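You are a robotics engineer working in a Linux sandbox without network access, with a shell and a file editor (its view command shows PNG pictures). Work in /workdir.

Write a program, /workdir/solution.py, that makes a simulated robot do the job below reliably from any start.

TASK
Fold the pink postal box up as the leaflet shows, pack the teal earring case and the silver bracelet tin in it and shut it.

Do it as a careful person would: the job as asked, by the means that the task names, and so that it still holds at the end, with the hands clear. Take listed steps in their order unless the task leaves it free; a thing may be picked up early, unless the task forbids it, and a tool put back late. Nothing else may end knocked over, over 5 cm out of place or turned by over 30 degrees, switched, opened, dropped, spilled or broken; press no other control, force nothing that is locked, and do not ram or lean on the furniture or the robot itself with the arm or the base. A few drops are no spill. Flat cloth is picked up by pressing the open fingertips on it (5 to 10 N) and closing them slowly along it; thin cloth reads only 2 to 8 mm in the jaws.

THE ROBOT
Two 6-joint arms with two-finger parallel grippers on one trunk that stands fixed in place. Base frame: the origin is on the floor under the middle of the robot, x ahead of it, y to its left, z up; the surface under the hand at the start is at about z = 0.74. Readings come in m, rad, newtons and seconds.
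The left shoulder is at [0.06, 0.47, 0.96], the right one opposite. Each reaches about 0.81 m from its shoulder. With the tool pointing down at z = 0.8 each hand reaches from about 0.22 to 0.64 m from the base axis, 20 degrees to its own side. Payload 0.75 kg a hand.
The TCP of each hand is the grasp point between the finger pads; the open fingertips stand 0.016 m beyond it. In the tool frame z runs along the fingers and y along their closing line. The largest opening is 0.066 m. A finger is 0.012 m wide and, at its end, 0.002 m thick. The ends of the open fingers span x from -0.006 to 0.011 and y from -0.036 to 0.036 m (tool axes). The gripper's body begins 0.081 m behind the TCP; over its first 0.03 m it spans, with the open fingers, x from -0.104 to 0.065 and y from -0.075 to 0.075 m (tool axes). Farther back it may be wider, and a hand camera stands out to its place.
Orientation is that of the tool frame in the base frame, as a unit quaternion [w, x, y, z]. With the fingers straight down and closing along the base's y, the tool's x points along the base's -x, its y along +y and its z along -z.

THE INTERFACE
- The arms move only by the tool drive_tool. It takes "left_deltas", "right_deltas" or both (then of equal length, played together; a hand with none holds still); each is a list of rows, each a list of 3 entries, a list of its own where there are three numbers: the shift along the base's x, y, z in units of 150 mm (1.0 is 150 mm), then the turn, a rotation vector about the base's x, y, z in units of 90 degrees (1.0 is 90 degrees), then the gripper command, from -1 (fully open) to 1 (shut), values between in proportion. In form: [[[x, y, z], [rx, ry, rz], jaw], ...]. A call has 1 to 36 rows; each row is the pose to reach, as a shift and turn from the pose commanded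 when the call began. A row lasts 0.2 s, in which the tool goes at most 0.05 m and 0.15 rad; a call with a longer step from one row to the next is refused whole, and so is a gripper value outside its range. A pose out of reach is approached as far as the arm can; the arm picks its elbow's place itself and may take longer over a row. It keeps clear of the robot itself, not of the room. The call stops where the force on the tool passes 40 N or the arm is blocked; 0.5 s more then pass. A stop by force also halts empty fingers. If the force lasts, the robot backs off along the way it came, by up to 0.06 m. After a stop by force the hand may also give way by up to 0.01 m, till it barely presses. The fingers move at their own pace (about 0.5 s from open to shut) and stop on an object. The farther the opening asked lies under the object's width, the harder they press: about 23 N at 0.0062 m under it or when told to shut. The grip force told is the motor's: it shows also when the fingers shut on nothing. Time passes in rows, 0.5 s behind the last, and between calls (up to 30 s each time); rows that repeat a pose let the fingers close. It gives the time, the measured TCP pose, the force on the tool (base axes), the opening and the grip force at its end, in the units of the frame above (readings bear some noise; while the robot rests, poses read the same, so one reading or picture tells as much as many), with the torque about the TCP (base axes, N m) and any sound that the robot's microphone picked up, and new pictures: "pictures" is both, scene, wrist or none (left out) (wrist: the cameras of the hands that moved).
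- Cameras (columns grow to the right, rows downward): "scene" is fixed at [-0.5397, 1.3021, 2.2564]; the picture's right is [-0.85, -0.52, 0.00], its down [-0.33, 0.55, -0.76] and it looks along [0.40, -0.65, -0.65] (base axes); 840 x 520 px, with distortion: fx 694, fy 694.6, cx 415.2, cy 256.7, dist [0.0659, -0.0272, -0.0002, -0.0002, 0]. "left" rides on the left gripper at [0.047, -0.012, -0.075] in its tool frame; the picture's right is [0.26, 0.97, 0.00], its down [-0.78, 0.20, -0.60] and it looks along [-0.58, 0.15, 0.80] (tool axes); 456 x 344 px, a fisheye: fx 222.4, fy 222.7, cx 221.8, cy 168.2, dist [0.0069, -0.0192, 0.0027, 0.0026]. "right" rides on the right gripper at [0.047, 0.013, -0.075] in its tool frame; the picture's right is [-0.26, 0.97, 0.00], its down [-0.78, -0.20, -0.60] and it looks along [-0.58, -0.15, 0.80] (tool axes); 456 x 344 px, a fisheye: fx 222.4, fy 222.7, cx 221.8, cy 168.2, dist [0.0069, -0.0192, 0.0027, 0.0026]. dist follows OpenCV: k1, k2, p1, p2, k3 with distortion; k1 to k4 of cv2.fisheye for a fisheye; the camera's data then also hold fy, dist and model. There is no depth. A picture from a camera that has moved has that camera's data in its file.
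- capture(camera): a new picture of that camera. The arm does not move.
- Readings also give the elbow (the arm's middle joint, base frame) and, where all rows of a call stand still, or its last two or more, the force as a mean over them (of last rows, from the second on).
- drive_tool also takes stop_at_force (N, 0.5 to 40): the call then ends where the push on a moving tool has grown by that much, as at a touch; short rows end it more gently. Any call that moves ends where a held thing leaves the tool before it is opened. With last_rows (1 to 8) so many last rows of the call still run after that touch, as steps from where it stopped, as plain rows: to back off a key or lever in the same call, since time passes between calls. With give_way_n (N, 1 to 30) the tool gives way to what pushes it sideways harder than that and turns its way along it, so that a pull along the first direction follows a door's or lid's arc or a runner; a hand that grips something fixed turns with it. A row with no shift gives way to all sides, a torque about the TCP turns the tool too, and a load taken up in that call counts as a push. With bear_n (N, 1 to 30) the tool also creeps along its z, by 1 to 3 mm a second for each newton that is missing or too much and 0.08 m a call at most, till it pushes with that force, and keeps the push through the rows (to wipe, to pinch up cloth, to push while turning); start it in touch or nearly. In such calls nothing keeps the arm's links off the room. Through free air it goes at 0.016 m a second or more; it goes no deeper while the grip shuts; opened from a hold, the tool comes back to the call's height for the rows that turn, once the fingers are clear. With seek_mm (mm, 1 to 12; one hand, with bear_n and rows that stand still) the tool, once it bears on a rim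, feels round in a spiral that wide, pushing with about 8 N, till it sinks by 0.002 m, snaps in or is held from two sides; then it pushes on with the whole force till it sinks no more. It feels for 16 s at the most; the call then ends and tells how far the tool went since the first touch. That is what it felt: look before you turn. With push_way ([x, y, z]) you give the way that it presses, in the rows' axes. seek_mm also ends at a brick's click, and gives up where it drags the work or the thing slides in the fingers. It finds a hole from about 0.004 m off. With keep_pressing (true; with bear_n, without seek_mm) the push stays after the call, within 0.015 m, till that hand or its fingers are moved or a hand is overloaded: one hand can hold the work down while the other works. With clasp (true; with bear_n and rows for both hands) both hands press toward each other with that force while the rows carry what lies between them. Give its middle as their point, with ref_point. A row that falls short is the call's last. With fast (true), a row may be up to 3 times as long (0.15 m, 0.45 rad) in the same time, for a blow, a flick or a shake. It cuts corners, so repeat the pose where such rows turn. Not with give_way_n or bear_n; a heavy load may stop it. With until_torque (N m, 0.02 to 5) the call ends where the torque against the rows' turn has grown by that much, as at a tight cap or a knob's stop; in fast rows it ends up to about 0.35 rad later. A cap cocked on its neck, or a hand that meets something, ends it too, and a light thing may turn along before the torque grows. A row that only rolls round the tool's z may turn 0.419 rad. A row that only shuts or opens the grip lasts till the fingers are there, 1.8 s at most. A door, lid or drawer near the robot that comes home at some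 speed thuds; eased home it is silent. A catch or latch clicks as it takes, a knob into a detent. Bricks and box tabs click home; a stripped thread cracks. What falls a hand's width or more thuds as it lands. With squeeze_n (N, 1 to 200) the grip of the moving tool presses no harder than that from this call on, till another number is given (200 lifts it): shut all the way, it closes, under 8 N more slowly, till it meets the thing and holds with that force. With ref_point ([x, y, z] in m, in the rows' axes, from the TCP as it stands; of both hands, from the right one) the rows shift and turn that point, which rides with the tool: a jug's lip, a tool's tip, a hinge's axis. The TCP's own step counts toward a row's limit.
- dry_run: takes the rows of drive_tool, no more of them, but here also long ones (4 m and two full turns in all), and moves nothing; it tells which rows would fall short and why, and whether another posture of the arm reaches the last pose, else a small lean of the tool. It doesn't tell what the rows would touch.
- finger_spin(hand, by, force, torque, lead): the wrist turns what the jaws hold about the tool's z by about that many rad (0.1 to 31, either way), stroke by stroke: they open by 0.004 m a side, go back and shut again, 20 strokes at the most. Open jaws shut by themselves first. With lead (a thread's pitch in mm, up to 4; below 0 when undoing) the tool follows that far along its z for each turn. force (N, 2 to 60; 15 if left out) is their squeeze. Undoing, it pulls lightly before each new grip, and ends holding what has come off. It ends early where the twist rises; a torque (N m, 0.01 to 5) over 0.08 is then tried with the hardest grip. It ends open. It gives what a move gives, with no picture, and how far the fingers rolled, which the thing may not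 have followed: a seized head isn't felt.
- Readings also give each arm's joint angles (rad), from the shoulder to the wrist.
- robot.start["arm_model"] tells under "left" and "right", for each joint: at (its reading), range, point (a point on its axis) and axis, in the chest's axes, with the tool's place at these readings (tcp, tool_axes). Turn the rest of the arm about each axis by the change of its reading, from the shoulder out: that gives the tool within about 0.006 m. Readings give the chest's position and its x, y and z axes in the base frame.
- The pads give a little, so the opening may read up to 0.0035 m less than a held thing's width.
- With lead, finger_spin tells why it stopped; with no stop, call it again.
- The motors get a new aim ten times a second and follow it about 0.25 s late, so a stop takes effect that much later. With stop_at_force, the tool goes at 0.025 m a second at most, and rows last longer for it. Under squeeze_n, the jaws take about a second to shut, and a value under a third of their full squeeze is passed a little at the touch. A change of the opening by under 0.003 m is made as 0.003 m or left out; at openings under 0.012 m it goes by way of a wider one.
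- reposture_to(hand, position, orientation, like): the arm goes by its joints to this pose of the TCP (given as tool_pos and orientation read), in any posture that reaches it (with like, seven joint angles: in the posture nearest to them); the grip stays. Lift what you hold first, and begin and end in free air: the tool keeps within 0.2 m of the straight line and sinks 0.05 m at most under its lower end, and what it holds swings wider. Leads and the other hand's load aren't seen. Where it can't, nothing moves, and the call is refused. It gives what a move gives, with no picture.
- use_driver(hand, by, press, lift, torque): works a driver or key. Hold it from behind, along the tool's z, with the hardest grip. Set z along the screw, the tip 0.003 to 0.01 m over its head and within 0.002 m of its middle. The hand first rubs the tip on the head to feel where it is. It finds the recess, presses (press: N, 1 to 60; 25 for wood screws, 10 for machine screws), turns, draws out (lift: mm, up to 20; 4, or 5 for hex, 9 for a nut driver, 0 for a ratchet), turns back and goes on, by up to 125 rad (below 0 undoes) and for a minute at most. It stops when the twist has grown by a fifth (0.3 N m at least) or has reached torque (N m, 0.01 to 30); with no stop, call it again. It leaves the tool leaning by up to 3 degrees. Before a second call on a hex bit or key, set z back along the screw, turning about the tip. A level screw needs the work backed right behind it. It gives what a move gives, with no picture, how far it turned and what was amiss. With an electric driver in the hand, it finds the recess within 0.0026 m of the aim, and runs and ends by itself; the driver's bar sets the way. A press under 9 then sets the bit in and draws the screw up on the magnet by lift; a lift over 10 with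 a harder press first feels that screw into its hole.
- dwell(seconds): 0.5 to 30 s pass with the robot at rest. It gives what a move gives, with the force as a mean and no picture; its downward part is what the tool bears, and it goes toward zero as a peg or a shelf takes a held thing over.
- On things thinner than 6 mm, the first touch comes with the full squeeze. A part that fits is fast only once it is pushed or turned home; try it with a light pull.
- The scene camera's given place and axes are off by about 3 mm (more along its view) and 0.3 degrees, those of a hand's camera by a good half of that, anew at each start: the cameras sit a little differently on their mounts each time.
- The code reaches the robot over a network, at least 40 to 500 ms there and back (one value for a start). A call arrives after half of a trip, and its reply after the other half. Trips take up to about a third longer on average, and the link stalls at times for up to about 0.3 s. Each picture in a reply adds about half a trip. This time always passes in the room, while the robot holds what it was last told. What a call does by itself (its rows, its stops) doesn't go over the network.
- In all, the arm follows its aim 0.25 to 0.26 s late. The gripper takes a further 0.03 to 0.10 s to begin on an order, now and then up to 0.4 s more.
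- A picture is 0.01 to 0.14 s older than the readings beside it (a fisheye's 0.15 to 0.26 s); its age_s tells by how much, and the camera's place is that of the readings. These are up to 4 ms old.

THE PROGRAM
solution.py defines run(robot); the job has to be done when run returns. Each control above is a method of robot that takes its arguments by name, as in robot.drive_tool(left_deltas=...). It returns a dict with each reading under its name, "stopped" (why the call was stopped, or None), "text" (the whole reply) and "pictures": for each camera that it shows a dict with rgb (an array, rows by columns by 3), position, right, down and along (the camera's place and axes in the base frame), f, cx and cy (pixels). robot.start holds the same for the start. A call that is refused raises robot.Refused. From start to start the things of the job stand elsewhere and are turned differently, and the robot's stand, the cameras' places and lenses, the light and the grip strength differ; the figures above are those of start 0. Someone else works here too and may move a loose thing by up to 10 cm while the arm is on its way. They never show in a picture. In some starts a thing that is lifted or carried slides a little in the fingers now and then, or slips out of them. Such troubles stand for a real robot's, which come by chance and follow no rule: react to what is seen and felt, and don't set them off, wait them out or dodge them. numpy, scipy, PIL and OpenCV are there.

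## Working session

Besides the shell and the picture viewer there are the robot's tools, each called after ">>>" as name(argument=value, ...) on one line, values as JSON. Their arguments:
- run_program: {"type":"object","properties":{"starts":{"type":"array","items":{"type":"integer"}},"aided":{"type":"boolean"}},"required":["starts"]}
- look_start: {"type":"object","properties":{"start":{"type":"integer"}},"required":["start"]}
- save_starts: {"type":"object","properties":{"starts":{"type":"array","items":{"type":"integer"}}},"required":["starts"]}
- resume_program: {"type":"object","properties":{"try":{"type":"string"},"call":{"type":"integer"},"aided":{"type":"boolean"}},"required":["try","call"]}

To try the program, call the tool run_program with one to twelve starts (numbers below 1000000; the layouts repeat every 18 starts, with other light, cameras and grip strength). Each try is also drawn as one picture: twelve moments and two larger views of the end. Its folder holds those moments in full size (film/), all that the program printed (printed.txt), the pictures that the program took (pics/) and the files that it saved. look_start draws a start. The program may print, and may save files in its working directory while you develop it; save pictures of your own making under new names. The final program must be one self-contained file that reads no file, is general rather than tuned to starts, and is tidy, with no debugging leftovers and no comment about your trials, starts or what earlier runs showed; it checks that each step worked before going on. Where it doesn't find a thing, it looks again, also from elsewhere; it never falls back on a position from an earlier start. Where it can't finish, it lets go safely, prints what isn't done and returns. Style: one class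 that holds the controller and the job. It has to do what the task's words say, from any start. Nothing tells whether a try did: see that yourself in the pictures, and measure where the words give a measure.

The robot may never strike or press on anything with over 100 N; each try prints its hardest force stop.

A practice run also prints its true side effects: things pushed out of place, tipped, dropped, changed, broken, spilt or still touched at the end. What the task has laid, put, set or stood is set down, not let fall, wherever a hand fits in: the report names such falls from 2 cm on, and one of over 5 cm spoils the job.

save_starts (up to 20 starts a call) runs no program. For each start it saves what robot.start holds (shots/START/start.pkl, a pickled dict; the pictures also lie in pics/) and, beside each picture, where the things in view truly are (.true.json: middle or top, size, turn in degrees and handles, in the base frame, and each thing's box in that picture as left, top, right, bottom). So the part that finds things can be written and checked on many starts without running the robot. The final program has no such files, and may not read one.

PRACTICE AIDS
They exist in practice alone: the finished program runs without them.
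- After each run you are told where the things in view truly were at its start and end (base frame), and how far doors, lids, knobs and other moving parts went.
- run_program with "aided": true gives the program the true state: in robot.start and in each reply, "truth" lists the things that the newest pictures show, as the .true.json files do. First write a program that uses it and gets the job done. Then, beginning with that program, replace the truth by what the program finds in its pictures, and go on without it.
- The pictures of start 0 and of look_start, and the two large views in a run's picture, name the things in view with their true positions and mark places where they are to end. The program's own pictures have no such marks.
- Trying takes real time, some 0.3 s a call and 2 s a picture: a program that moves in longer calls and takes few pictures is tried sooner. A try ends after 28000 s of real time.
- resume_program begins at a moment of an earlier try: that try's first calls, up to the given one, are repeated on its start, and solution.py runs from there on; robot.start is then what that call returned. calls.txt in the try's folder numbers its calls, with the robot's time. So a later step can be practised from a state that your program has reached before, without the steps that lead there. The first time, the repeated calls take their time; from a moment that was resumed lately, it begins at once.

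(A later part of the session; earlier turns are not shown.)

```bash
cd /workdir; cat src/a_head.py src/b_arm.py
```

```text
"""Fold the pink postal box, pack the earring case and the bracelet tin, and shut it.

Box frame: origin under the middle of the floor, x along the long side, y toward the lid, z up.
"""
import re
from itertools import product

import cv2
import numpy as np
from scipy.ndimage import map_coordinates
from scipy.optimize import least_squares
from scipy.spatial.transform import Rotation

MM = 1e-3
EX, EY, EZ = np.eye(3)
TABLE = .74
CARD = 2.9 * MM

HANDS = ('left', 'right')
OTHER = {'left': 'right', 'right': 'left'}
SIDE = {'left': -1, 'right': 1}
JOINTS = [0, 1, 3, 4, 5, 6]
UPPER, BEND, FORE, HAND = .3059, .1959, .3001, .1997
TIP, OPEN = .016, .066
STIFF = np.array([100, 265, 227, 35, 45, 20.])       # N m / rad
BAND = np.array([4.5, 13, 9.3, 3, 3, 4.5]) * 1e-3    # rad that friction lets a joint trail
PARK = np.array([.25, -.2, 1.9, 0, 1.4, .25])
DOWN = np.diag([-1., 1, -1])

# The hand as balls: x, y, z, radius (mm, tool frame) and the finger that each rides on.
BALLS = np.array(
    [(x, s * y, z, r, s) for s in (1, -1) for x, y, z, r in (
        (4.5, 2, 10, 4), (0, 4, -3, 5), (9, 4, -3, 5), (-6, 9, -20, 8), (13, 9, -20, 8),
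        (-12, 13, -38, 10), (17, 13, -38, 10), (-16, 15, -57, 12), (19, 15, -57, 12))]
    + [(x, y, -94, 21, 0) for x in (-17, 9) for y in (-56, -28, 0, 28, 56)]
    + [(53, 0, -85, 21, 0), (-85, 0, -120, 33, 0), (-48, 0, -128, 20, 0),
       (-3, 0, -132, 38, 0), (0, 0, -168, 38, 0), (0, 0, -200, 44, 0)], float) * [MM, MM, MM, MM, 1]

# Panels of the blank (mm): parent, a point of the crease, the way out from it, and the outline.
PANELS = {
    'floor': (None, (0, -61.5), (0, 1), [(-86.5, -61.5), (86.5, -61.5), (86.5, 61.5), (-86.5, 61.5)]),
    'front': ('floor', (0, -61.5), (0, -1), [(86.5, -61.5), (-86.5, -61.5), (-86.5, -119.4), (86.5, -119.4)]),
    'top': ('front', (0, -119.4), (0, -1), [(83.5, -119.4), (-83.5, -119.4), (-83.5, -126.3), (83.5, -126.3)]),
    'inner': ('top', (0, -126.3), (0, -1), [(83.5, -126.3), (-83.5, -126.3), (-82, -182.5), (82, -182.5)]),
    'back': ('floor', (0, 61.5), (0, 1), [(-86.5, 61.5), (86.5, 61.5), (86.5, 119.5), (-86.5, 119.5)]),
    'lid': ('back', (0, 119.5), (0, 1), [(-82.3, 119.5), (82.3, 119.5), (82.3, 232.8), (-82.3, 232.8)]),
    'flap': ('lid', (0, 232.8), (0, 1), [(-78, 232.8), (78, 232.8), (66, 283), (-66, 283)]),
    **{name + mark: (parent + mark * (parent == 'side'), (s * x, y), (s * u, v), [(s * a, b) for a, b in outline][::s])
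       for s, mark in ((1, '+'), (-1, '-')) for name, parent, (x, y), (u, v), outline in (
           ('side', 'floor', (86.5, 0), (1, 0), [(86.5, -58.2), (144.5, -58.2), (144.5, 58.2), (86.5, 58.2)]),
           ('front ear', 'side', (116, -58.2), (0, -1), [(143, -58.2), (89, -58.2), (89, -117), (134, -117), (143, -103)]),
           ('back ear', 'side', (116, 58.2), (0, 1), [(89, 58.2), (143, 58.2), (143, 103), (134, 117), (89, 117)]),
           ('wing', 'lid', (82.3, 176.5), (1, 0),
            [(82.3, 125), (86, 126), (100, 134), (115, 151), (126, 174), (131, 195), (131, 210), (82.3, 229)]))}}
WALL_TOP = [(x, -56, 0) for x in (-40, -20, 0, 20, 40)]
FLOOR_BACK = [(x, y, (y - 25) ** 2 / 400) for x in (-20, 0, 20) for y in (15, 25, 35)]


class Stuck(Exception):
    """The job cannot go on."""


def unit(v):
    return np.asarray(v, float) / np.linalg.norm(v, axis=-1, keepdims=True)


def rot(v):
    v = np.asarray(v, float)
    return cv2.Rodrigues(v)[0] if v.ndim == 1 else Rotation.from_rotvec(v).as_matrix()


def turn(axis, degrees):
    return rot(np.multiply.outer(np.radians(degrees), axis))


def pose(p=(0, 0, 0), R=np.eye(3)):
    T = np.zeros(np.broadcast_shapes(np.shape(p)[:-1], np.shape(R)[:-2]) + (4, 4))
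    T[..., :3, :3], T[..., :3, 3], T[..., 3, 3] = R, p, 1
    return T


def inv(T):
    return pose(-T[:3, :3].T @ T[:3, 3], T[:3, :3].T)


def apply(T, P):
    return np.asarray(P) @ T[:3, :3].T + T[:3, 3]


def nudge(x):
    return pose(x[:3], rot(x[3:]))


def gap(A, B):
    return np.r_[A[:3, 3] - B[:3, 3], Rotation.from_matrix(A[:3, :3] @ B[:3, :3].T).as_rotvec()]


def shifted(T, d):
    return pose(T[:3, 3] + d[:3], rot(d[3:]) @ T[:3, :3])


def raised(T, height):
    return pose(T[..., :3, 3] + EZ * height, T[..., :3, :3])


def flat_pose(x, y, yaw):
    return pose((x, y, TABLE), rot(EZ * yaw))


def heading(T):
    return np.arctan2(T[1, 0], T[0, 0])


def by_tip(P, R, y=0.):
    """Tool pose that has the lower corner of the fingertip at tool y on the point P."""
    x = (4.5 - 5.5 * np.tanh(8 * R[..., 2, 0])) * MM
    return pose(P - R[..., 0] * x[..., None] - R[..., 1] * np.asarray(y)[..., None] - R[..., 2] * TIP, R)


def crease(name):
    """Frame of a panel in the flat blank: x out from its crease, y along it."""
    _, point, out, _ = PANELS[name]
    u = np.r_[out, 0.]
    return pose(np.r_[np.array(point) * MM, CARD / 2], np.column_stack([u, np.cross(EZ, u), EZ]))


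CREASES = {name: crease(name) for name in PANELS}
OUTLINES = {name: apply(inv(CREASES[name]), np.c_[np.array(p[3]) * MM, np.zeros(len(p[3]))])[:, :2]
            for name, p in PANELS.items()}
LINKS = {name: inv(CREASES[p[0]]) @ CREASES[name] for name, p in PANELS.items() if p[0]}


def panel_frames(angles):
    """Frames of all panels in the box frame, for fold angles in degrees."""
    frames = {'floor': CREASES['floor']}
    for name, link in LINKS.items():
        frames[name] = frames[PANELS[name][0]] @ link @ pose(R=rot(-EY * np.radians(angles.get(name, 0))))
    return frames


def box_distance(P, low, high):
    """Signed distance from points to a block that is square to the axes."""
    d = np.maximum(low - P, P - high)
    return np.sqrt((np.maximum(d, 0) ** 2).sum(-1)) + np.minimum(d.max(-1), 0)


def project(pic, T, P):
    Q = (np.asarray(P) - T[:3, 3]) @ T[:3, :3]
    k = pic['dist']
    if pic['model'] == 'fisheye':
        r = np.hypot(Q[..., 0], Q[..., 1]) + 1e-12
        a = np.arctan2(r, Q[..., 2])
        b = np.minimum(a * a, 2.5)
        s = a * (1 + b * (k[0] + b * (k[1] + b * (k[2] + b * k[3])))) / r
    else:
        z = np.maximum(Q[..., 2], 1e-3)
        b = np.minimum((Q[..., 0] ** 2 + Q[..., 1] ** 2) / z ** 2, 1.5)
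        s = (1 + b * (k[0] + b * (k[1] + b * k[4]))) / z
    return np.stack([pic['f'] * Q[..., 0] * s + pic['cx'], pic['fy'] * Q[..., 1] * s + pic['cy']], -1)


def camera_pose(pic):
    u, _, v = np.linalg.svd(np.column_stack([pic['right'], pic['down'], pic['along']]))
    return pose(pic['position'], u @ v)


class Stroke:
    """The family of hand poses that work across one crease; 'pick' narrows it down to one."""

    def __init__(self, frame, stations, ramps, leans=range(-45, 46, 15)):
        self.frame, self.pick, self.offset, self.ramp = frame, slice(None), np.zeros(2), 0.
        self.grid = np.array(list(product(stations, ramps, leans, (1, -1))), float)
        station, ramp, lean, _ = self.grid.T
        self.costs = ((ramp - ramps[0]) / 12) ** 2 + (lean / 45) ** 2 + ((station - np.mean(stations)) / 80) ** 2

    @property
    def y(self):
        return self.grid[self.pick, 3] * OPEN / 2

    def at(self, out, up, ramp=None, width=OPEN / MM, push=(0, 0), finger=1, station=0., depth=0.):
        """Way with the tip of the outer (1) or inner (-1) finger at a place, in mm from the crease."""
        place, own, lean, flip = self.grid[self.pick].T
        R = turn(EY, own + (self.ramp if ramp is None else ramp)) @ turn(EZ, -90 * flip) @ DOWN @ turn(EY, -lean * flip)
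        P = np.stack(np.broadcast_arrays(out + self.offset[0], place + station, up + self.offset[1]), -1) + depth * R[..., 2]
        T = self.frame @ by_tip(P * MM, R, finger * flip * width * MM / 2)
        return T, width * MM, self.frame[:3, :3] @ (push[0], 0, push[1])

    def arc(self, angle, radius, inward=0., along=0., pivot=0., lower=0.):
        """Way on a circle round the crease, with a push toward the crease and along the circle."""
        c, s = np.cos(np.radians(angle)), np.sin(np.radians(angle))
        return self.at(pivot + radius * c, radius * s - lower, push=(-inward * c - along * s, -inward * s + along * c))


class BoxPacker:
    def __init__(self, robot):
        self.robot, self.now = robot, robot.start
        chest, model = np.array(self.now['chest position']), robot.start['arm_model']
        self.shoulder = {h: chest + model[h]['point'][1] for h in HANDS}
        self.limits = np.array(model['right']['range'])[JOINTS]
        self.mount = {h: inv(self.reading(h)) @ camera_pose(self.now['pictures'][h]) for h in HANDS}
        self.cmd = {h: self.reading(h) for h in HANDS}       # pose last sent to the robot
        self.aim = {h: self.joints(h) for h in HANDS}        # joint angles that it was meant to give
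        self.width = {h: OPEN for h in HANDS}
        self.push = {h: np.zeros(3) for h in HANDS}
        self.bias = {h: np.zeros(6) for h in HANDS}
        self.lag = {h: np.zeros(6) for h in HANDS}
        self.calib = {h: np.zeros(20) for h in HANDS}        # joint offsets, sag, arm's foot, camera's seat
        self.held = {h: None for h in HANDS}                 # where a hand holds the box down
        self.views, self.blocks = [], []
        self.box, self.angles = None, {name: 0. for name in LINKS}

    # ---------------------------------------------------------------- kinematics

    def call(self, name, **args):
        reply = getattr(self.robot, name)(**args)
        if 'left_tool_pos' in reply:
            self.now = reply
        return reply

    def reading(self, h):
        q = self.now[h + '_orientation']
        return pose(self.now[h + '_tool_pos'], Rotation.from_quat([*q[1:], q[0]]).as_matrix())

    def joints(self, h):
        return np.array(self.now[h + '_joint angles'])[JOINTS]

    def fk(self, h, q):
        s = SIDE[h]
        Rz = rot(EZ * s * q[0])
        a, b = q[1] + BEND, q[1] + q[2]
        wrist = Rz @ [UPPER * np.sin(a) + FORE * np.sin(b), 0, UPPER * np.cos(a) + FORE * np.cos(b)]
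        R = Rz @ rot(EY * b) @ rot(EZ * s * q[3]) @ rot(EY * q[4]) @ rot(EZ * s * q[5])
        return pose(self.shoulder[h] + wrist + HAND * R[:, 2], R)

    def ik(self, h, T):
        """Joint angles for an array of poses; the elbow stops at straight where they are too far."""
        w = T[..., :3, 3] - HAND * T[..., :3, 2] - self.shoulder[h]
        c = np.clip(((w * w).sum(-1) - UPPER ** 2 - FORE ** 2) / (2 * UPPER * FORE), -1, 1)
        elbow = np.arccos(c)
        a = np.arctan2(np.hypot(w[..., 0], w[..., 1]), w[..., 2]) - np.arctan2(FORE * np.sin(elbow), UPPER + FORE * c)
        yaw = np.arctan2(w[..., 1], w[..., 0])
        cy, sy, cb, sb = np.cos(yaw), np.sin(yaw), np.cos(a + elbow), np.sin(a + elbow)
        forearm = np.stack([cy * cb, sy * cb, -sb, -sy, cy, 0 * cy, cy * sb, sy * sb, cb], -1)
        W = forearm.reshape(yaw.shape + (3, 3)) @ T[..., :3, :3]
        s = SIDE[h]
        return np.stack([s * yaw, a - BEND, elbow + BEND, s * np.arctan2(W[..., 1, 2], W[..., 0, 2]),
                         np.arccos(np.clip(W[..., 2, 2], -1, 1)), s * np.arctan2(W[..., 2, 1], -W[..., 2, 0])], -1)

    def jacobian(self, h, q):
        """Motion of the fingertips per joint, a row each."""
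        tip = apply(self.fk(h, q), EZ * TIP)
        return np.array([apply(self.fk(h, q + 1e-4 * e), EZ * TIP) - tip for e in np.eye(6)]) / 1e-4

    def true_pose(self, h, q, c=None):
        c = self.calib[h] if c is None else c
        reach = UPPER * np.sin(q[1] + BEND) + FORE * np.sin(q[1] + q[2])
        sag = np.array([0, c[6] * (reach - .5), c[7] * (np.sin(q[1] + q[2]) - .8), 0, 0, 0])
        S = pose(self.shoulder[h])
        return S @ nudge(c[8:14]) @ inv(S) @ self.fk(h, q + c[:6] + sag)

    def tool(self, h):
        """Where the tool truly is now."""
        q = self.joints(h)
        return shifted(self.true_pose(h, q), gap(self.reading(h), self.fk(h, q)))

    def solve(self, h, T):
        """Joint readings at which the tool truly is at T."""
        q = self.ik(h, T)
        for _ in range(2):
            q = self.ik(h, shifted(T, gap(self.fk(h, q), self.true_pose(h, q))))
        return q

    @staticmethod
    def sag(q):
        """The command beyond q that bears the arm's weight."""
        b = q[1] + q[2]
        hand = np.sin(b) * np.cos(q[4]) + np.cos(b) * np.sin(q[4]) * np.cos(q[3])
        shoulder = .042 * UPPER * np.sin(q[1] + BEND) + .0135 * np.sin(b) + .004 * hand
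        return -np.array([0, shoulder, .0095 * np.sin(b) + .002 * hand, 0, .004 * hand, 0])

    # ---------------------------------------------------------------- motion

    def rows_for(self, h, steps):
        """Commands that lead through steps of (joints, opening, push) in spite of sag and friction."""
        rows, last = [], self.cmd[h]
        for i, (q, width, push) in enumerate(steps):
            step = q - self.aim[h]
            share = np.clip(np.abs(step) / .002, 0, 1)
            self.lag[h] = self.lag[h] * (1 - share) + share * np.sign(step) * BAND
            resting = i == len(steps) - 1 and i > 1 and steps[i - 2][0] is q
            load = self.jacobian(h, q) @ push / STIFF if push.any() else 0
            T = self.fk(h, q + self.lag[h] * (not resting) + self.sag(q) + self.bias[h] + load)
            d = gap(T, last)
            n = int(max(np.linalg.norm(d[:3]) / .049, np.linalg.norm(d[3:]) / .147)) + 1
            rows += [(shifted(last, d * j / n), width) for j in range(1, n + 1)]
            last, self.aim[h], self.push[h] = T, q, push
        return rows

    def send(self, tracks, **options):
        """One call that plays rows of (commanded pose, opening)."""
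        for h, rows in tracks.items():
            deltas = [(gap(T, self.cmd[h]), width) for T, width in rows]
            options[h + '_deltas'] = [[(d[:3] / .15).tolist(), (d[3:] / (np.pi / 2)).tolist(),
                                       float(np.clip(1 - 2 * width / OPEN, -1, 1))] for d, width in deltas]
            self.cmd[h], self.width[h] = rows[-1]
        reply = self.call('drive_tool', **options)
        if reply['stopped']:
            self.cmd = {h: self.reading(h) for h in HANDS}
        return reply

    def play(self, tracks, **options):
        """Drive one or both arms through their steps."""
        tracks = {h: self.rows_for(h, steps) for h, steps in tracks.items()}
        while True:
            n = min(36, max(map(len, tracks.values())))
            idle = {h: [(self.cmd[h], self.width[h])] for h in HANDS if h not in tracks}
            last = all(len(rows) <= n for rows in tracks.values())
            reply = self.send({h: (rows + rows[-1:] * n)[:n] for h, rows in tracks.items()}, **(options if last else {}))
            stopped = reply['stopped'] or ''
            if 'left the tool' in stopped and not self.load:
                row = int(re.search(r'row (\d+)', stopped)[1])
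                tracks = {h: rows[min(row, len(rows)) - 1:] for h, rows in {**tracks, **idle}.items()}
                tracks = {h: [(shifted(self.cmd[h], gap(rows[0][0], self.cmd[h]) / 2), rows[0][1])] + rows
                          for h, rows in tracks.items()}
            elif stopped or 'short' in reply['text']:
                raise Stuck(stopped or 'the arm fell short')
            elif last:
                return reply
            else:
                tracks = {h: rows[n:] or rows[-1:] for h, rows in tracks.items()}

    def line(self, h, ways, speed):
        """Steps along straight lines through ways of (true pose, opening, push)."""
        steps, last = [], (self.true_pose(h, self.aim[h]), self.width[h], self.push[h])
        for T, width, push in ways:
            d = gap(T, last[0])
            n = int(max(np.linalg.norm(d[:3]) / (speed * .2), np.linalg.norm(d[3:]) / min(.12, speed * 2),
                        abs(width - last[1]) / (speed * .4))) + 1
            for t in np.arange(1, n + 1) / n:
                steps.append((self.solve(h, shifted(last[0], d * t)), last[1] + t * (width - last[1]),
                              last[2] + t * (push - last[2])))
            last = T, width, push
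        return steps

    def follow(self, h, ways, speed=.08, rest=2, **options):
        steps = self.line(h, ways, speed)
        return self.play({h: steps + steps[-1:] * rest}, **options)

    def move(self, h, T, speed=.08, width=None, push=(0, 0, 0), **options):
        return self.follow(h, [(T, self.width[h] if width is None else width, np.array(push, float))], speed, **options)

    def swing(self, h, postures, width=None):
        """Steps through postures by the joints."""
        qs = [self.aim[h]]
        for q in postures:
            q0 = qs[-1]
            n = int((np.abs(q - q0) / [.12, .12, .12, .14, .14, .2]).max()) + 2
            qs += [q0 + (q - q0) * (1 - np.cos(np.pi * i / n)) / 2 for i in range(1, n + 1)]
        steps = [(q, self.width[h] if width is None else width, np.zeros(3)) for q in qs[1:]]
        return steps + steps[-1:] * 2

    def command(self, h, T):
        """Go to a commanded pose by the robot's own means, which makes that command known."""
        x = Rotation.from_matrix(T[:3, :3]).as_quat()
        self.cmd[h] = T
        self.call('reposture_to', hand=h, position=T[:3, 3].tolist(), orientation=[x[3], *x[:3]],
                  like=np.insert(self.ik(h, T), 2, 0).tolist())

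    def sync(self, h, q):
        self.aim[h], self.lag[h], self.bias[h], self.push[h] = q, np.zeros(6), np.zeros(6), np.zeros(3)
        self.command(h, self.fk(h, q + self.sag(q)))

    def settle(self, h, tol=1 * MM, tries=2):
        """In free air: correct what the arm is still off its aim."""
        q = self.aim[h]
        for _ in range(tries):
            if np.linalg.norm(gap(self.fk(h, q), self.reading(h))[:3]) < tol:
                break
            at = self.ik(h, self.reading(h))
            self.bias[h] = np.clip(self.bias[h] + (q - at) * np.abs(self.lag[h] / BAND), -.02, .02)
            self.aim[h] = at
            self.play({h: [(q, self.width[h], np.zeros(3))] * 3})
        if np.linalg.norm(gap(self.fk(h, q), self.reading(h))[:3]) > 8 * MM:
            raise Stuck('the hand does not get to its place')
```

```bash
cd /workdir; cat src/c_plan.py; cat dev/dev2.py
```

```text
    # ---------------------------------------------------------------- planning

    def balls(self, h, T, width):
        """Middles and radii of the balls that stand for hand and forearm at an array of poses."""
        local = BALLS[:, :3] + np.multiply.outer(np.asarray(width) / 2, BALLS[:, 4:] * EY)
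        hand = local @ np.swapaxes(T[..., :3, :3], -1, -2) + T[..., None, :3, 3]
        q = self.ik(h, T)
        yaw, a = SIDE[h] * q[..., 0], q[..., 1] + BEND
        elbow = self.shoulder[h] + UPPER * np.stack([np.cos(yaw) * np.sin(a), np.sin(yaw) * np.sin(a), np.cos(a)], -1)
        wrist = hand[..., -1:, :]
        forearm = wrist + np.array([[.18], [.36], [.55]]) * (elbow[..., None, :] - wrist)
        return np.concatenate([hand, forearm], -2), np.r_[BALLS[:, 3], .04, .04, .04]

    def room_clearance(self, P, r):
        """Least distance of the balls from the robot's platform and the things that stand about."""
        d = box_distance(P, np.array([-1, -.62, .785]), np.array([.18, .62, .835])) - .012
        for T, low, high in self.blocks:
            d = np.minimum(d, box_distance(apply(inv(T), P), low, high))
        return (d - r).min(-1)

    def card_clearance(self, P, r, angles):
        d = P[..., 2] - TABLE - CARD
        for name, frame in panel_frames(angles).items():
            if frame[2, 2] < .999 or frame[2, 3] > CARD:
                low, high = np.r_[OUTLINES[name].min(0), -CARD / 2], np.r_[OUTLINES[name].max(0), CARD / 2]
                d = np.minimum(d, box_distance(apply(inv(self.box @ frame), P), low, high))
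        return (d - r).min(-1)

    def posture_cost(self, q):
        """Zero for easy postures; grows toward full stretch, a straight wrist and the joints' ends."""
        room = np.minimum(q - self.limits[:, 0], self.limits[:, 1] - q).min(-1)
        return (np.maximum(0, .95 - q[..., 2]) / .3) ** 4 + (np.maximum(0, .7 - q[..., 4]) / .2) ** 4 \
            + (np.maximum(0, .35 - room) / .15) ** 4

    def judge(self, h, T, widths, states, touching):
        """Cost of each of N paths of K poses. Balls nearer to the tip than 'touching' may meet the card."""
        q = self.ik(h, T)
        cost = self.posture_cost(q).max(1) + 100 * (np.abs(np.diff(q, axis=1)) > 2).any((1, 2))
        keep = np.flatnonzero(cost < 20)
        P, r = self.balls(h, T[keep], widths)
        far = np.r_[BALLS[:, 2] < TIP - touching, [True] * 3]
        card = np.min([self.card_clearance(P[:, k, far], r[far], a) for k, a in enumerate(states)], 0)
        room = self.room_clearance(P, r).min(1)
        cost[keep] += (np.maximum(0, .006 - card) / .005) ** 2 + (np.maximum(0, .02 - room) / .01) ** 2
        return cost

    @staticmethod
    def apart(A, ra, B, rb):
        """Least distances between each of the sets of balls A and each of B."""
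        B, rb = B.reshape(-1, 3), np.tile(rb, len(B))
        out = []
        for a in A:
            d2 = (a * a).sum(1)[:, None] + (B * B).sum(1) - 2 * a @ B.T
            out.append((np.sqrt(np.maximum(d2, 0)) - ra[:, None]).min(0) - rb)
        return np.array(out)

    def crowding(self, h, T, widths, g, U, width):
        """Cost of hand h's N paths against hand g's M poses."""
        (A, ra), (B, rb) = self.balls(h, T, widths), self.balls(g, U, width)
        A, ra = A.reshape(len(A), -1, 3), np.tile(ra, A.shape[1])
        d = self.apart(np.float32(A), np.float32(ra), np.float32(B), np.float32(rb)).reshape(len(A), len(B), -1).min(2)
        return (np.maximum(0, .035 - d) / .01) ** 2

    def holds(self, h, panel, spots):
        """Ways to press the shut fingers on a panel at spots (x, y in mm, cost), in the box frame."""
        toward = apply(inv(self.box), self.shoulder[h])
        grid = np.array(list(product(range(len(spots)), (10, 22, 34, 44, 54), range(-60, 61, 20), range(0, 360, 45))))
        spot = np.array(spots, float)[grid[:, 0]]
        P = np.c_[spot[:, :2] * MM, np.full(len(spot), CARD + .058 * (panel == 'top'))]
        away = np.degrees(np.arctan2(P[:, 1] - toward[1], P[:, 0] - toward[0]))
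        R = turn(EZ, away + grid[:, 2]) @ turn(-EY, grid[:, 1]) @ DOWN @ turn(EZ, grid[:, 3])
        T, cost = by_tip(P, R), spot[:, 2] + (grid[:, 1] / 55) ** 2 + (grid[:, 2] / 120) ** 2
        if self.held[h] and self.held[h][0] == panel:
            at = apply(self.held[h][1], EZ * TIP)[:2] / MM
            near = np.argmin(np.linalg.norm(spot[:, :2] - at, axis=1))
            if np.linalg.norm(spot[near, :2] - at) < 15:
                return np.r_[T, [self.held[h][1]]], np.r_[cost, spot[near, 2] - .5]
        return T, cost

    def choose(self, paths, costs, widths, states, touching, panel=None, spots=None, stroke=None, hands=HANDS):
        """The best of the paths (box frame), its hand, and a hold for the other hand."""
        best = (np.inf,)
        for h in hands:
            cost = costs + self.judge(h, self.box @ paths, widths, states, touching)
            top = np.argsort(cost)[:60]
            if cost[top[0]] >= min(best[0], 20):
                continue
            if spots is None:
                best = cost[top[0]], h, top[0], None
                continue
            g = OTHER[h]
            U, hold_cost = self.holds(g, panel, spots)
            hold_cost = hold_cost + self.judge(g, self.box @ np.stack([U, raised(U, .04)], 1), np.zeros(2), states[:1] * 2, .012)
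            fair = np.argsort(hold_cost)[:700]
            fair = np.r_[fair[:40], fair[40::6]]
            W = np.repeat(self.box @ U[fair, None], len(states), 1)
            hold_cost = hold_cost[fair] + self.judge(g, W, np.zeros(len(states)), states, .012)
            total = cost[top, None] + hold_cost + self.crowding(h, self.box @ paths[top], widths, g, W[:, 0], 0)
            askew = apply(inv(stroke.frame), U[fair, :3, 3] + TIP * U[fair, :3, 2])[:, 1] / MM - stroke.grid[top, :1]
            total += (askew / 35) ** 2 * (len(set(stroke.grid[:, 0])) > 1)
            i, j = np.unravel_index(np.argmin(total), total.shape)
            if total[i, j] < best[0]:
                best = total[i, j], h, top[i], (panel, U[fair[j]])
        self.planned = best
        if best[0] > 20:
            raise Stuck('no way for the hands to get at the box')
        return best[1:]

    def travel(self, h, T, width=None, **options):
        """Go through free air to the true pose T, round the box and the other arm."""
        self.let_go(h)
        goal, here = self.solve(h, T), self.aim[h]
        widest = max(self.width[h], width or 0)
        B, rb = self.balls(OTHER[h], self.true_pose(OTHER[h], self.aim[OTHER[h]]), self.width[OTHER[h]])

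        def drawn(q, up, back):
            A = self.fk(h, q)
            return self.ik(h, pose(A[:3, 3] + EZ * up + back * unit((self.shoulder[h] - A[:3, 3]) * [1, 1, 0]), A[:3, :3]))

        best = (np.inf,)
        for extra, via in enumerate(([], [drawn(here, .06, .03), drawn(goal, .06, .03)],
                                     [drawn(here, .1, .12), drawn(goal, .1, .12)],
                                     [drawn(here, .1, .03), PARK, drawn(goal, .1, .03)])):
            steps = self.swing(h, via + [goal], width)
            qs = np.array([step[0] for step in steps])
            P, r = self.balls(h, np.array([self.true_pose(h, q) for q in qs]), widest)
            d = np.min([self.room_clearance(P, r), self.card_clearance(P, r, self.angles),
                        self.apart(P, r, B[None], rb).min(1) - .01], 0)
            cost = .2 * extra + (max(0, min(.025, d[0], d[-1]) - d.min()) / .008) ** 2 + 10 * (qs[:, 4].min() < .35)
            if cost < best[0]:
                best = cost, steps
        return self.play({h: best[1]}, **options)

    def let_go(self, h):
        if self.held[h]:
            self.held[h] = None
            T = self.true_pose(h, self.aim[h])
            self.follow(h, [(raised(T, up), 0., np.zeros(3)) for up in (.002, .012, .08)], rest=0)

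    def park(self, h):
        if np.abs(self.aim[h] - PARK).max() > .1:
            self.travel(h, self.true_pose(h, PARK))

    def hold(self, h, hold, force):
        """Press the box on the table with the shut fingers."""
        if self.held[h] and np.allclose(self.held[h][1], hold[1]):
            if force > 1 - self.push[h][2]:
                self.play({h: [(self.aim[h], 0., -force * EZ)] * 3})
            return
        T = self.box @ hold[1]
        self.make_room(OTHER[h], h, np.array([T, raised(T, .08)]), np.zeros(2))
        self.travel(h, raised(T, .08), 0.)
        self.move(h, raised(T, .008))
        self.settle(h, 2 * MM)
        self.move(h, T, .03, rest=1)
        self.move(h, T, push=-force * EZ, rest=3)
        self.held[h] = hold

    def make_room(self, g, h, path, widths):
        """Take hand g away if it stands in the way of hand h's path."""
        if self.crowding(h, path[None], widths, g, self.true_pose(g, self.aim[g])[None], self.width[g])[0, 0] > .3:
            self.park(g)

import sys, pickle, os, glob, time
SRC=''.join(open(f).read() for f in sorted(glob.glob('/workdir/src/[a-y]_*.py')))
open('/workdir/dev/_all.py','w').write(SRC)
exec(compile(SRC,'/workdir/dev/_all.py','exec'))
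sys.path.insert(0,'/workdir/dev')
np.set_printoptions(suppress=True,precision=3,linewidth=200)
NAMES={'back wall':'back','front wall':'front','left side':'side-','right side':'side+','wall top':'top','inner wall':'inner','left back ear':'back ear-','right back ear':'back ear+','left front ear':'front ear-','right front ear':'front ear+','lid':'lid','lid flap':'flap','left lid wing':'wing-','right lid wing':'wing+'}
AB={'back ear-':'eB-','back ear+':'eB+','front ear-':'eF-','front ear+':'eF+','side-':'s-','side+':'s+','wing-':'w-','wing+':'w+'}
class Dev(BoxPacker):
    def __init__(s,robot):
        s.log=[('start',{},robot.start,None)]; s.ncall=0; s.states={}
        if robot.start.get('t',1)==0: super().__init__(robot)
        else: s.robot=robot; s.now=robot.start
        s.T={}; s.tang={}; s.upd(robot.start)
    def upd(s,r):
        if r.get('truth'):
            s.seen={}
            for t in r['truth']:
                n=t['name'].replace('pink postal box','').strip(); s.T[n]=t
                if n in NAMES: s.tang[NAMES[n]]=t['now']; s.seen[NAMES[n]]=t
            if len(s.seen)>=3: s.tpose=s.fitbox()
    @property
    def items(s):
        return {k:pose(np.array(s.T[n]['centre'])-EZ*.009,turn(EZ,s.T[n]['yaw'])) for k,n in (('case','teal earring case'),('tin','silver bracelet tin'))}
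    def fitbox(s):
        F=panel_frames(s.tang); A=np.array([F[n][:3,3] for n in s.seen]); B=np.array([t['pivot'] for t in s.seen.values()])
        a,b=A.mean(0),B.mean(0); A=A-a; B=B-b
        yaw=np.arctan2((A[:,0]*B[:,1]-A[:,1]*B[:,0]).sum(),(A[:,:2]*B[:,:2]).sum())
        p=b-rot(EZ*yaw)@a
        return flat_pose(p[0],p[1],yaw)
    def call(s,name,**k):
        r=super().call(name,**k); s.ncall+=1; s.upd(r)
        for l in r.get('text','').split('\n'):
            if l and not l.startswith(('left_','right_','chest','t:','left joints','right joints')) and name!='capture': print('   >>',s.ncall,l[:150])
        s.log.append((name,k,r,dict(tool={h:s.tool(h) for h in HANDS},q={h:s.joints(h) for h in HANDS},box=s.box,tpose=s.tpose,tang=dict(s.tang),angles=dict(s.angles),calib={h:s.calib[h].copy() for h in HANDS},n=s.ncall)))
        s.states[s.ncall]=pickle.dumps({k:v for k,v in s.__dict__.items() if k not in('robot','log','states','now','views')})
        return r
    def back(s,run,call):
        f=glob.glob(f'/workdir/runs/{run:03d}_*')[0]
        s.__dict__.update(pickle.loads(pickle.load(open(f+'/states.pkl','rb'))[call])); s.views=[]
    def snap(s,name):
        st={k:v for k,v in s.__dict__.items() if k not in('robot','log','states')}
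        pickle.dump(st,open(f'snap_{name}.pkl','wb')); print('SNAP',name,'call',s.ncall,os.getcwd()[-12:])
    def restore(s,run,name):
        s.__dict__.update(pickle.load(open(f'/workdir/runs/{run}/snap_{name}.pkl','rb')))
    def dump(s): pickle.dump((s.log,s.mount),open('log.pkl','wb')); pickle.dump(s.states,open('states.pkl','wb'))
    def note(s,name,h,par,hold):
        print('PLAN',name,h,par,'cost %.1f'%s.planned[0],'' if hold is None else f'hold {(apply(hold[1],EZ*TIP)[:2]*1000).round()} z{hold[1][:3,2].round(1)}')
    quiet=False; load=None
    def show(s,label,h=None,y=0,cam=None):
        if s.quiet: return
        for c in (cam or h or 'scene').split(): s.call('capture',camera=c)
        d=inv(s.box)@s.tpose; b=s.T.get('',{})
        txt=f"{label:6s}#{s.ncall} box {d[0,3]*1000:.0f},{d[1,3]*1000:.0f},{np.degrees(heading(d)):.1f}"+(f" t{b['tilt']}" if b.get('tilt') else '')+' '+' '.join(f'{AB.get(k,k)}={v:.0f}' for k,v in s.tang.items() if abs(v-s.shown.get(k,0))>.8)
        s.shown.update({k:v for k,v in s.tang.items() if abs(v-s.shown.get(k,0))>.8})
        if h:
            T=inv(s.tpose)@s.tool(h); x=(4.5-5.5*np.tanh(8*T[2,0]))*MM
            txt+=f" | {h[0]} {(apply(T,[x,y,TIP])*1000).round(1)} F{(s.box[:3,:3].T@s.now[h+'_contact_force']).round(0)} w{s.now[h+'_grip_width']*1000:.0f}"
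        snd=[l for l in s.now['text'].split('\n') if 'sound' in l or 'heard' in l or 'click' in l]
        print(txt,*snd)
    shown={}
    def hear(s): pass
    def look(s,h):
        s.call('capture',camera=h); s.box=s.tpose; s.angles.update(s.tang)
    def look_poses(s,h):
        c=s.box[:3,3]; d=c-s.shoulder[h]; az=np.arctan2(d[1],d[0]); out=[]
        for yaw,tilt,roll,dist in ((-.9,.3,.35,.15),(0,.1,0,.14),(.9,.3,-.35,.15),(.3,.7,-.3,.13),(0,.4,0,.2),(-.3,.7,.3,.13)):
            for back in np.arange(0,.3,.02):
                R=rot(EZ*az)@rot(-EY*tilt)@rot(EX*roll)@DOWN@rot(EZ*yaw)
                T=pose(c-unit(R@[-.35,0,1])*dist-rot(EZ*az)@EX*back,R)
                T[2,3]=max(T[2,3],.85)
                q=s.ik(h,T)
                if q[2]>.7: out.append(q); break
        return out
    def add_view(s,h,pic):
        import fit0
        q=s.joints(h); T0=s.tool(h)@s.mount[h]@nudge(s.calib[h][14:])
        T,n,e,(m,nn,ok,_,rr,seg)=fit0.fit(pic,s.box,T0)
        S,N,_=fit0.samples(); P=apply(s.box,np.c_[S,np.full(len(S),.003)])[ok]
        J=np.column_stack([((project(pic,T@nudge(x*1e-5),P)-project(pic,T,P))*nn[ok]).sum(1)/1e-5 for x in np.eye(6)])
        cov=np.linalg.inv(J.T@J/1.5**2+np.eye(6))+np.diag([.0007]*3+[.002]*3)**2
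        s.views.append((h,q,inv(s.box)@T,np.linalg.inv(np.linalg.cholesky(cov))))
    def calibrate(s):
        pri=np.r_[.02,.02,.02,.04,.04,.04,.02,.02,[.002]*3,[.005]*3,[.0012]*3,[.003]*3]
        for h in HANDS:
            V=[v for v in s.views if v[0]==h]
            def errs(c):
                out=[]
                for _,q,C,W in V: out.append(W@gap(inv(s.box@C)@s.true_pose(h,q,c)@s.mount[h]@nudge(c[14:]),np.eye(4)))
                return np.concatenate(out)
            r=least_squares(lambda c:np.r_[errs(c),c/pri],s.calib[h],x_scale=pri,loss='soft_l1',f_scale=2); s.calib[h]=r.x
            print(h,'offs',np.degrees(r.x[:6]).round(2),'rms',np.sqrt(np.mean(errs(r.x)**2)).round(2))
    def setup(s):
        b=s.T['']; s.box=flat_pose(b['centre'][0],b['centre'][1],np.radians(b['yaw'])); s.tpose=s.box
        for h in HANDS: s.sync(h,PARK)
        s.look('left')
        for h in HANDS:
            for q in s.look_poses(h):
                r=s.play({h:s.swing(h,[q])},pictures='wrist'); s.add_view(h,r['pictures'][h])
            s.play({h:s.swing(h,[PARK])})
        s.calibrate()
def main(robot,f):
    s=Dev(robot)
    try: f(s)
    except Stuck as e:
        import traceback; print('STUCK',s.ncall,e,[(x.name,x.lineno) for x in traceback.extract_tb(e.__traceback__)[2:]])
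    finally: s.dump()
```

```bash
cd /workdir; cat src/d_fold.py
```

```text
    # ---------------------------------------------------------------- folding

    def run_stroke(self, h, ways, speed=.06, rest=2):
        """Follow ways of (pose, opening, push) that are given in the box frame."""
        return self.follow(h, [(self.box @ T, width, self.box[:3, :3] @ push) for T, width, push in ways], speed, rest)

    def begin(self, name, stroke, marks, states, touching, panel, spots, force=22):
        """Choose hands and pose for a stroke, hold the box, and bring the free hand over its first mark."""
        ways = [mark() for mark in marks]
        states = [{**self.angles, **state} for state in states]
        h, i, hold = self.choose(np.stack([way[0] for way in ways], 1), stroke.costs, np.array([way[1] for way in ways]),
                                 states, touching, panel, spots, stroke)
        self.note(name, h, stroke.grid[i], hold)
        stroke.pick = i
        self.hold(OTHER[h], hold, force)
        T, width, _ = marks[0]()
        self.travel(h, self.box @ raised(T, .07), width)
        self.look(h)
        return h

    def tip(self, h, stroke):
        """Where the working fingertip is, in mm out from the stroke's crease and up."""
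        T = inv(self.box @ stroke.frame) @ self.tool(h)
        return (T[:3, 3] - by_tip(np.zeros(3), T[:3, :3], stroke.y)[:3, 3])[::2] / MM

    def lift_edge(self, h, stroke, pivot, length, peak):
        """Slide a fingertip off the edge of flat card, push on that edge and take it up by friction."""
        edge = pivot + length
        stroke.offset = np.zeros(2)
        self.run_stroke(h, [stroke.at(edge - 8, 12)])
        self.settle(h)
        self.run_stroke(h, [stroke.at(edge - 8, 1.5), stroke.at(edge - 8, 0, push=(0, -10))], .03, 3)
        top = self.tip(h, stroke)[1]
        for out in np.arange(edge, edge + 16, 2.):
            self.run_stroke(h, [stroke.at(out, top - 1.5, push=(2, -10))], .02, 1)
            level = self.tip(h, stroke)[1]
            if level < top - 1.6:
                break
        stroke.offset[1] = level + 1.5
        down = 4
        for _ in range(3):
            self.run_stroke(h, [stroke.at(edge, -1.5, push=(-7, -down))], .01, 3)
            out, up = self.tip(h, stroke)
            if up < level + .7 and out < edge + 3:
                break
            down += 3 if up > level + .7 else -3
        stroke.offset[0] = np.clip(out + 1 - edge, -4, 4)
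        self.run_stroke(h, [stroke.at(edge, -1.5, push=(-7, 0))]
                        + [stroke.arc(a, length, 7 + a / 25, 0, pivot, 1.5) for a in np.linspace(4, peak, 9)], .04, 0)
        self.show('lift', h, stroke.y)
        self.run_stroke(h, [stroke.arc(peak, length + 20, pivot=pivot), stroke.arc(20, length + 24, pivot=pivot)])
        self.look(h)
        self.show('free', h, stroke.y)

    def fold_flap(self, names, stations, panel, spots, peak, press):
        """Fold a flap that lies on the table over so far that it springs back to upright."""
        frame = CREASES[names[0]].copy()
        frame[:3, 3] = np.mean([CREASES[name][:3, 3] for name in names], 0)
        length = (OUTLINES[names[-1]][:, 0].max() + np.linalg.norm((CREASES[names[-1]] - frame)[:3, 3])) / MM
        stroke = Stroke(frame, stations, (10, 17, 3))
        angles = (0, 45, 90, (90 + peak) / 2, peak)
        h = self.begin(names[0], stroke, [lambda a=a: stroke.arc(a, length - 12 * (a > 0)) for a in angles],
                       [{name: a / len(names) for name in names} for a in angles], .08, panel, spots)
        for _ in range(4):
            if sum(self.angles[name] for name in names) < 10:
                self.lift_edge(h, stroke, 0, length, 50 + 10 * (len(names) - 1))
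        if sum(self.angles[name] for name in names) < 10:
            raise Stuck('the flap does not come up')
        self.run_stroke(h, [stroke.at(length + 12, 3)])
        self.run_stroke(h, [stroke.at(length - 4, 3), stroke.at(length - 14, 10), stroke.arc(30, length - 16)], .04, 0)
        over = [stroke.arc(a, length - 12) for a in np.linspace(50, peak, 8)]
        for _ in range(2 if press else 1):
            self.run_stroke(h, over + [stroke.arc(peak, length - 12, along=press)], .08, 8)
            self.show('over', h, stroke.y)
            self.run_stroke(h, over[::-1], .12, 0)
        self.run_stroke(h, [stroke.arc(50, length + 20), stroke.arc(70, length + 60)], .1)
        self.look(h)
        self.show('done', h, stroke.y)

    def carry(self, wall, target):
        """Take the box by a wall that stands and slide it to another place."""
        stroke = Stroke(CREASES[wall], (-30, 0, 30), (0, 10, -10))
        out = -3.4 if wall == 'front' else 35 / np.tan(np.radians(self.angles[wall]))
        move = inv(self.box) @ target

        def grip(up=0., width=40.):
            return stroke.at(out, 42 + up, width=width, finger=0, depth=16)

        paths = np.stack([grip(50)[0], grip()[0], move @ grip()[0], move @ grip(50)[0]], 1)
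        h, i, _ = self.choose(paths, stroke.costs, np.full(4, .04), [self.angles] * 2, .06)
        stroke.pick = i
        self.note('carry', h, stroke.grid[i], None)
        self.park(OTHER[h])
        self.travel(h, self.box @ grip(50)[0], .04)
        self.look(h)
        self.run_stroke(h, [grip()])
        self.settle(h)
        self.run_stroke(h, [grip(0, 0)], .1, 4)
        self.box = target
        self.run_stroke(h, [grip(2, 0)])
        self.settle(h)
        self.run_stroke(h, [grip(2), grip(60)], .1)
        self.look(h)
        self.show('moved', h)

    def fold_ear(self, name, peak=162, end=95):
        """Grip an ear from above and turn it about its crease till it lies on its side wall."""
        side = PANELS[name][0]
        stroke = Stroke(panel_frames({side: 85})[name], (0,), (0,), (-24, -16, -8, 0, 8, 16))
        up = np.sign(stroke.frame[2, 1])

        def grip(angle, width=0., height=0.):
            _, _, lean, flip = stroke.grid[stroke.pick].T
            R = turn(EZ, up * lean) @ turn(EX, 90 * up) @ turn(EZ, 90 + 90 * flip)
            T = pose(np.array([34, up * (8 + height), 0]) * MM - R @ np.array([4.5 * MM, 0, TIP]), R)
            return stroke.frame @ pose(R=turn(-EY, angle)) @ T, width * MM, np.zeros(3)

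        start = self.angles[name]
        marks = np.linspace(start, peak, 6)
        h = self.begin(name, stroke, [lambda a=a: grip(a, 30 * (a == start)) for a in marks],
                       [{name: a, side: 85} for a in marks], .06,
                       'floor', [(x, y, 0) for x in (-50, -25, 0, 25, 50) for y in (-30, 0, 30)], 16)
        self.run_stroke(h, [grip(start, 36, 30), grip(start, 36)], .1)
        self.settle(h, 2 * MM)
        self.run_stroke(h, [grip(start)], .1, 4)
        self.show('grip', h)
        over = [grip(a) for a in np.linspace(start, peak, 12)]
        self.run_stroke(h, over[:7], .1, 0)
        for _ in range(2):
            self.run_stroke(h, over[7:], .1, 10)
            self.show('over', h)
            self.run_stroke(h, over[:6:-1], .1, 0)
        self.run_stroke(h, [grip(end), grip(end, 20), grip(end, 20, 60)], .1)
        self.look(h)
        self.show('done', h)

    def raise_front(self):
        """Grip the standing inner wall and pull the front wall up by it."""
        stroke = Stroke(CREASES['front'], (-15, 0, 15), (0, 8, -8))

        def grip(front, width=0., up=0.):
            return stroke.at(58 * np.cos(np.radians(front)) + 2, 58 * np.sin(np.radians(front)) + 55 + up,
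                             width=width, finger=0, depth=16)

        h = self.begin('front', stroke, [lambda: grip(0, OPEN / MM), lambda: grip(45), lambda: grip(88)],
                       [{'front': a, 'top': 90 - a, 'inner': 0} for a in (0, 45, 88)], .06, 'floor', FLOOR_BACK)
        self.run_stroke(h, [grip(0, OPEN / MM)], .1)
        self.run_stroke(h, [grip(0)], .1, 4)
        self.show('grip', h)
        self.run_stroke(h, [grip(a, 0, -a / 30) for a in np.linspace(0, 97, 9)], .06, 4)
        self.show('up', h)
        self.run_stroke(h, [grip(75), grip(60), grip(50)], .08, 0)
        self.run_stroke(h, [grip(50, 20), grip(50, 20, 40)], .1)
        self.look(h)
        self.show('done', h)

    def lock_front(self):
        """Push the front wall upright, roll the inner wall over the ears and pinch its tabs into their slots."""
        stroke = Stroke(CREASES['front'], (-15, 0, 15), (0,))

        roll = [(115, 30, 45, 56), (52, 29, 45, 58), (42, 31, 45, 52), (33, 36, 45, 46), (18, 45, 42, 48), (2, 47, 35, 54),
                (3, 46, 19, 56), (4, 38, 8, 56), (4, 28, 2, 52), (3, 17, 0, 42), (2, 10, 0, 32), (2, 10, 0, 26)]
        marks = [lambda p=p: stroke.at(*p) for p in roll[:1] + roll[1::2]]
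        states = [{}] + [{'front': f, 'top': t, 'inner': i} for f, t, i in ((55, 70, 6), (60, 80, 6), (90, 70, 6), (90, 90, 15), (90, 90, 60), (90, 90, 75))]
        h = self.begin('lock', stroke, marks, states, .085, 'floor', FLOOR_BACK)
        for p in roll:
            self.run_stroke(h, [stroke.at(*p)], .05, 1)
            self.show('roll', h, stroke.y)
        for _ in range(2):
            self.run_stroke(h, [stroke.at(4, 5, 0, 28)], .05)
            self.settle(h)
            self.run_stroke(h, [stroke.at(-3.4, 5, 0, 0)], .05, 5)
            self.show('pinch', h)
        self.run_stroke(h, [stroke.at(14, 20, 0, 35), stroke.at(14, 110, 0, 35)], .08)
        self.look(h)
        self.show('done', h)

    def raise_back(self):
        """Grip the lid's flap and pull lid and back wall up by it, then push them upright."""
        stroke = Stroke(CREASES['back'], (-30, 0, 30), (0,))
        flap = self.angles['flap']

        def grip(back, width=0., up=0.):
            a, bent = np.radians(back), flap + 15 - back / 2
            return stroke.at(171.3 * np.cos(a), 171.3 * np.sin(a), 90 - back - bent, width, finger=0, depth=-16 - up)

        path = [(22, 0, 135, 45, 0), (27, 0, 100, 45, 0), (45, 0, 100, 45, 0), (65, 0, 95, 45, 0), (80, 0, 95, 45, 0), (90, 14, 90, 45, 0)]
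        h = self.begin('back', stroke, [lambda: grip(0, 50), lambda: grip(25), lambda: grip(50), lambda: grip(65)]
                       + [lambda p=p: self.lid_push(stroke, *p) for p in path[2:]],
                       [{'back': a} for a in (0, 25, 50, 65)] + [{'back': p[0], 'lid': p[1]} for p in path[2:]], .08,
                       'floor', [(x, y, 0) for x in (-30, 0, 30) for y in (-10, 10)], 16)
        self.run_stroke(h, [grip(0, 50, 45), grip(0, 50)], .1)
        self.settle(h, 2 * MM)
        self.run_stroke(h, [grip(0)], .1, 4)
        self.run_stroke(h, [grip(a) for a in np.linspace(0, 65, 8)], .08, 4)
        self.show('up', h)
        self.run_stroke(h, [grip(a) for a in np.linspace(55, 27, 4)], .08, 0)
        self.run_stroke(h, [grip(27, 30), grip(27, 30, 60), self.lid_push(stroke, 35, 0, 160, 45, 0)], .1)
        self.show('half', h)
        self.run_stroke(h, [self.lid_push(stroke, *p) for p in path], .08, 8)
        self.show('over', h)
        self.run_stroke(h, [self.lid_push(stroke, a, 0, s, 45, 0) for a, s in ((75, 95), (55, 100), (38, 110), (38, 150))], .1)
        self.look(h)
        self.show('done', h)

    @staticmethod
    def lid_push(stroke, back, lid, s, ramp=45., width=64.):
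        """Way with a fingertip on the lid's outer face, s mm from its crease."""
        a, b = np.radians(back), np.radians(back + lid)
        return stroke.at(58 * np.cos(a) + s * np.cos(b) + 2 * np.sin(b), 58 * np.sin(a) + s * np.sin(b) - 2 * np.cos(b),
                         ramp, width, finger=-1)

    def pack(self, name, x):
        """Take a thing by its sides and set it down on the box's floor."""
        item = inv(self.box) @ self.items[name]
        grid = np.array(list(product(range(0, 360, 90 if name == 'case' else 15), (90, 270), range(-30, 31, 10))), float)
        lean = DOWN @ turn(EY, grid[:, 2])
        pick = item @ by_tip(EZ * .003, turn(EZ, grid[:, 0]) @ lean)
        place = by_tip(np.array([x, 3, 6]) * MM, turn(EZ, grid[:, 1] + 90) @ lean)
        paths = np.stack([pick, raised(pick, .09), raised(place, .1), raised(place, .05), place], 1)
        h, i, _ = self.choose(paths, (grid[:, 2] / 20) ** 2, np.array([OPEN, .056, .056, .056, .062]), [self.angles] * 5, .03)
        self.note('pack', h, grid[i], None)
        pick, place = self.box @ pick[i], self.box @ place[i]
        self.park(OTHER[h])
        self.travel(h, raised(pick, .06), OPEN)
        self.move(h, raised(pick, .025))
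        self.settle(h)
        self.move(h, pick, .04)
        self.move(h, pick, width=0., speed=.3, rest=4)
        self.show('grip', h)
        self.load = name
        self.move(h, raised(pick, .09))
        self.show('up', h)
        self.travel(h, raised(place, .1))
        self.settle(h)
        self.move(h, raised(place, .008))
        self.settle(h)
        self.move(h, place, .02, push=(0, 0, -3))
        self.show('down', h)
        self.load = None
        self.move(h, place, width=.063, speed=.3, rest=3)
        self.move(h, raised(place, .12))
        self.look(h)
        self.show('done', h)

    def shut(self):
        """One hand pushes the lid over and backs the box; the other tucks the flap in behind the front wall."""
        stroke, tuck = Stroke(CREASES['back'], (-20, 0, 20), (0,)), Stroke(CREASES['front'], (-20, 0, 20), (35, 25, 45))

        def push(*p):
            return self.lid_push(stroke, *p)

        def finger(lid, flap, radius=38.):
            a, b = np.radians(90 - lid), np.radians(90 - lid - flap)
            return tuck.at(-123 + 113.3 * np.cos(a) + radius * np.cos(b) - 3.5 * np.sin(b),
                           58 + 113.3 * np.sin(a) + radius * np.sin(b) + 3.5 * np.cos(b), width=0)

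        start, lid = self.angles['back'] + self.angles['lid'], 58
        path = [(start - 8, 0, 135, 45, 20), (start - 3, 0, 100, 45, 20), (65, 0, 95, 45, 30), (80, 0, 85), (90, 0, 75),
                (90, 15, 62), (90, 30, 54), (90, 45, 50), (90, lid, 50)]
        ways = [push(*p) for p in path]
        h, stroke.pick, _ = self.choose(np.stack([w[0] for w in ways], 1), stroke.costs, np.array([w[1] for w in ways]),
                                        [self.angles] * 2 + [{**self.angles, 'back': p[0], 'lid': p[1]} for p in path[2:]], .1)
        self.note('shut', h, stroke.grid[stroke.pick], None)
        g = OTHER[h]
        marks = [(lid, 20), (lid, 50), (lid, 80), (lid, 100), (lid, 112), (65, 113, 32), (73, 108, 24)]
        ways = [tuck.at(3, 48, 55, 0)] + [finger(*m) for m in marks]
        _, tuck.pick, _ = self.choose(np.stack([w[0] for w in ways], 1), tuck.costs, np.zeros(len(ways)),
                                      [{**self.angles, 'back': 90, 'lid': m[0], 'flap': max(m[1], self.angles['flap'])} for m in marks[:1] + marks], .03, hands=(g,))
        self.note('tuck', g, tuck.grid[tuck.pick], None)
        self.park(h)
        self.travel(g, self.box @ tuck.at(30, 100, 55, 0)[0], 0.)
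        self.run_stroke(g, [tuck.at(20, 48, 55, 0), tuck.at(3, 48, 55, 0)])
        self.settle(g)
        self.travel(h, self.box @ raised(push(*path[0])[0], .05), .02)
        for p in path:
            self.run_stroke(h, [push(*p)], .08, 1)
            self.show('push', h, -stroke.y)
        self.settle(h)
        self.look(h)
        self.show('lid', h, -stroke.y)
        self.run_stroke(g, [tuck.at(50, 55, 55, 0), tuck.at(50, 130, 45, 0), finger(*marks[0])])
        self.look(g)
        self.show('left', g)
        for m in marks[1:5]:
            self.run_stroke(g, [finger(*m)], .06, 1)
            self.show('tuck', g)
        for m, ramp, width in ((marks[5], 38, 61), (marks[6], 32, 60)):
            a, b = [self.line(k, [(self.box @ w[0], w[1], w[2])], .02) for k, w in ((h, push(90, m[0], 50, ramp, width)), (g, finger(*m)))]
            self.play({h: a + a[-1:] * 2, g: b + b[-1:] * 2})
            self.show('both', g)
        self.run_stroke(g, [tuck.at(20, 90, width=0), tuck.at(30, 150, width=0)], .08)
        self.show('out', g)
        self.run_stroke(h, [push(90, 82, 50, 25, 58), push(90, 94, 50, 19, 58)], .04, 4)
        self.show('shut', h, -stroke.y)
        self.run_stroke(h, [stroke.at(-40, 100, 19, 58, finger=-1), stroke.at(-20, 160, 19, 58, finger=-1)], .06)
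        self.show('free', h, -stroke.y)
```

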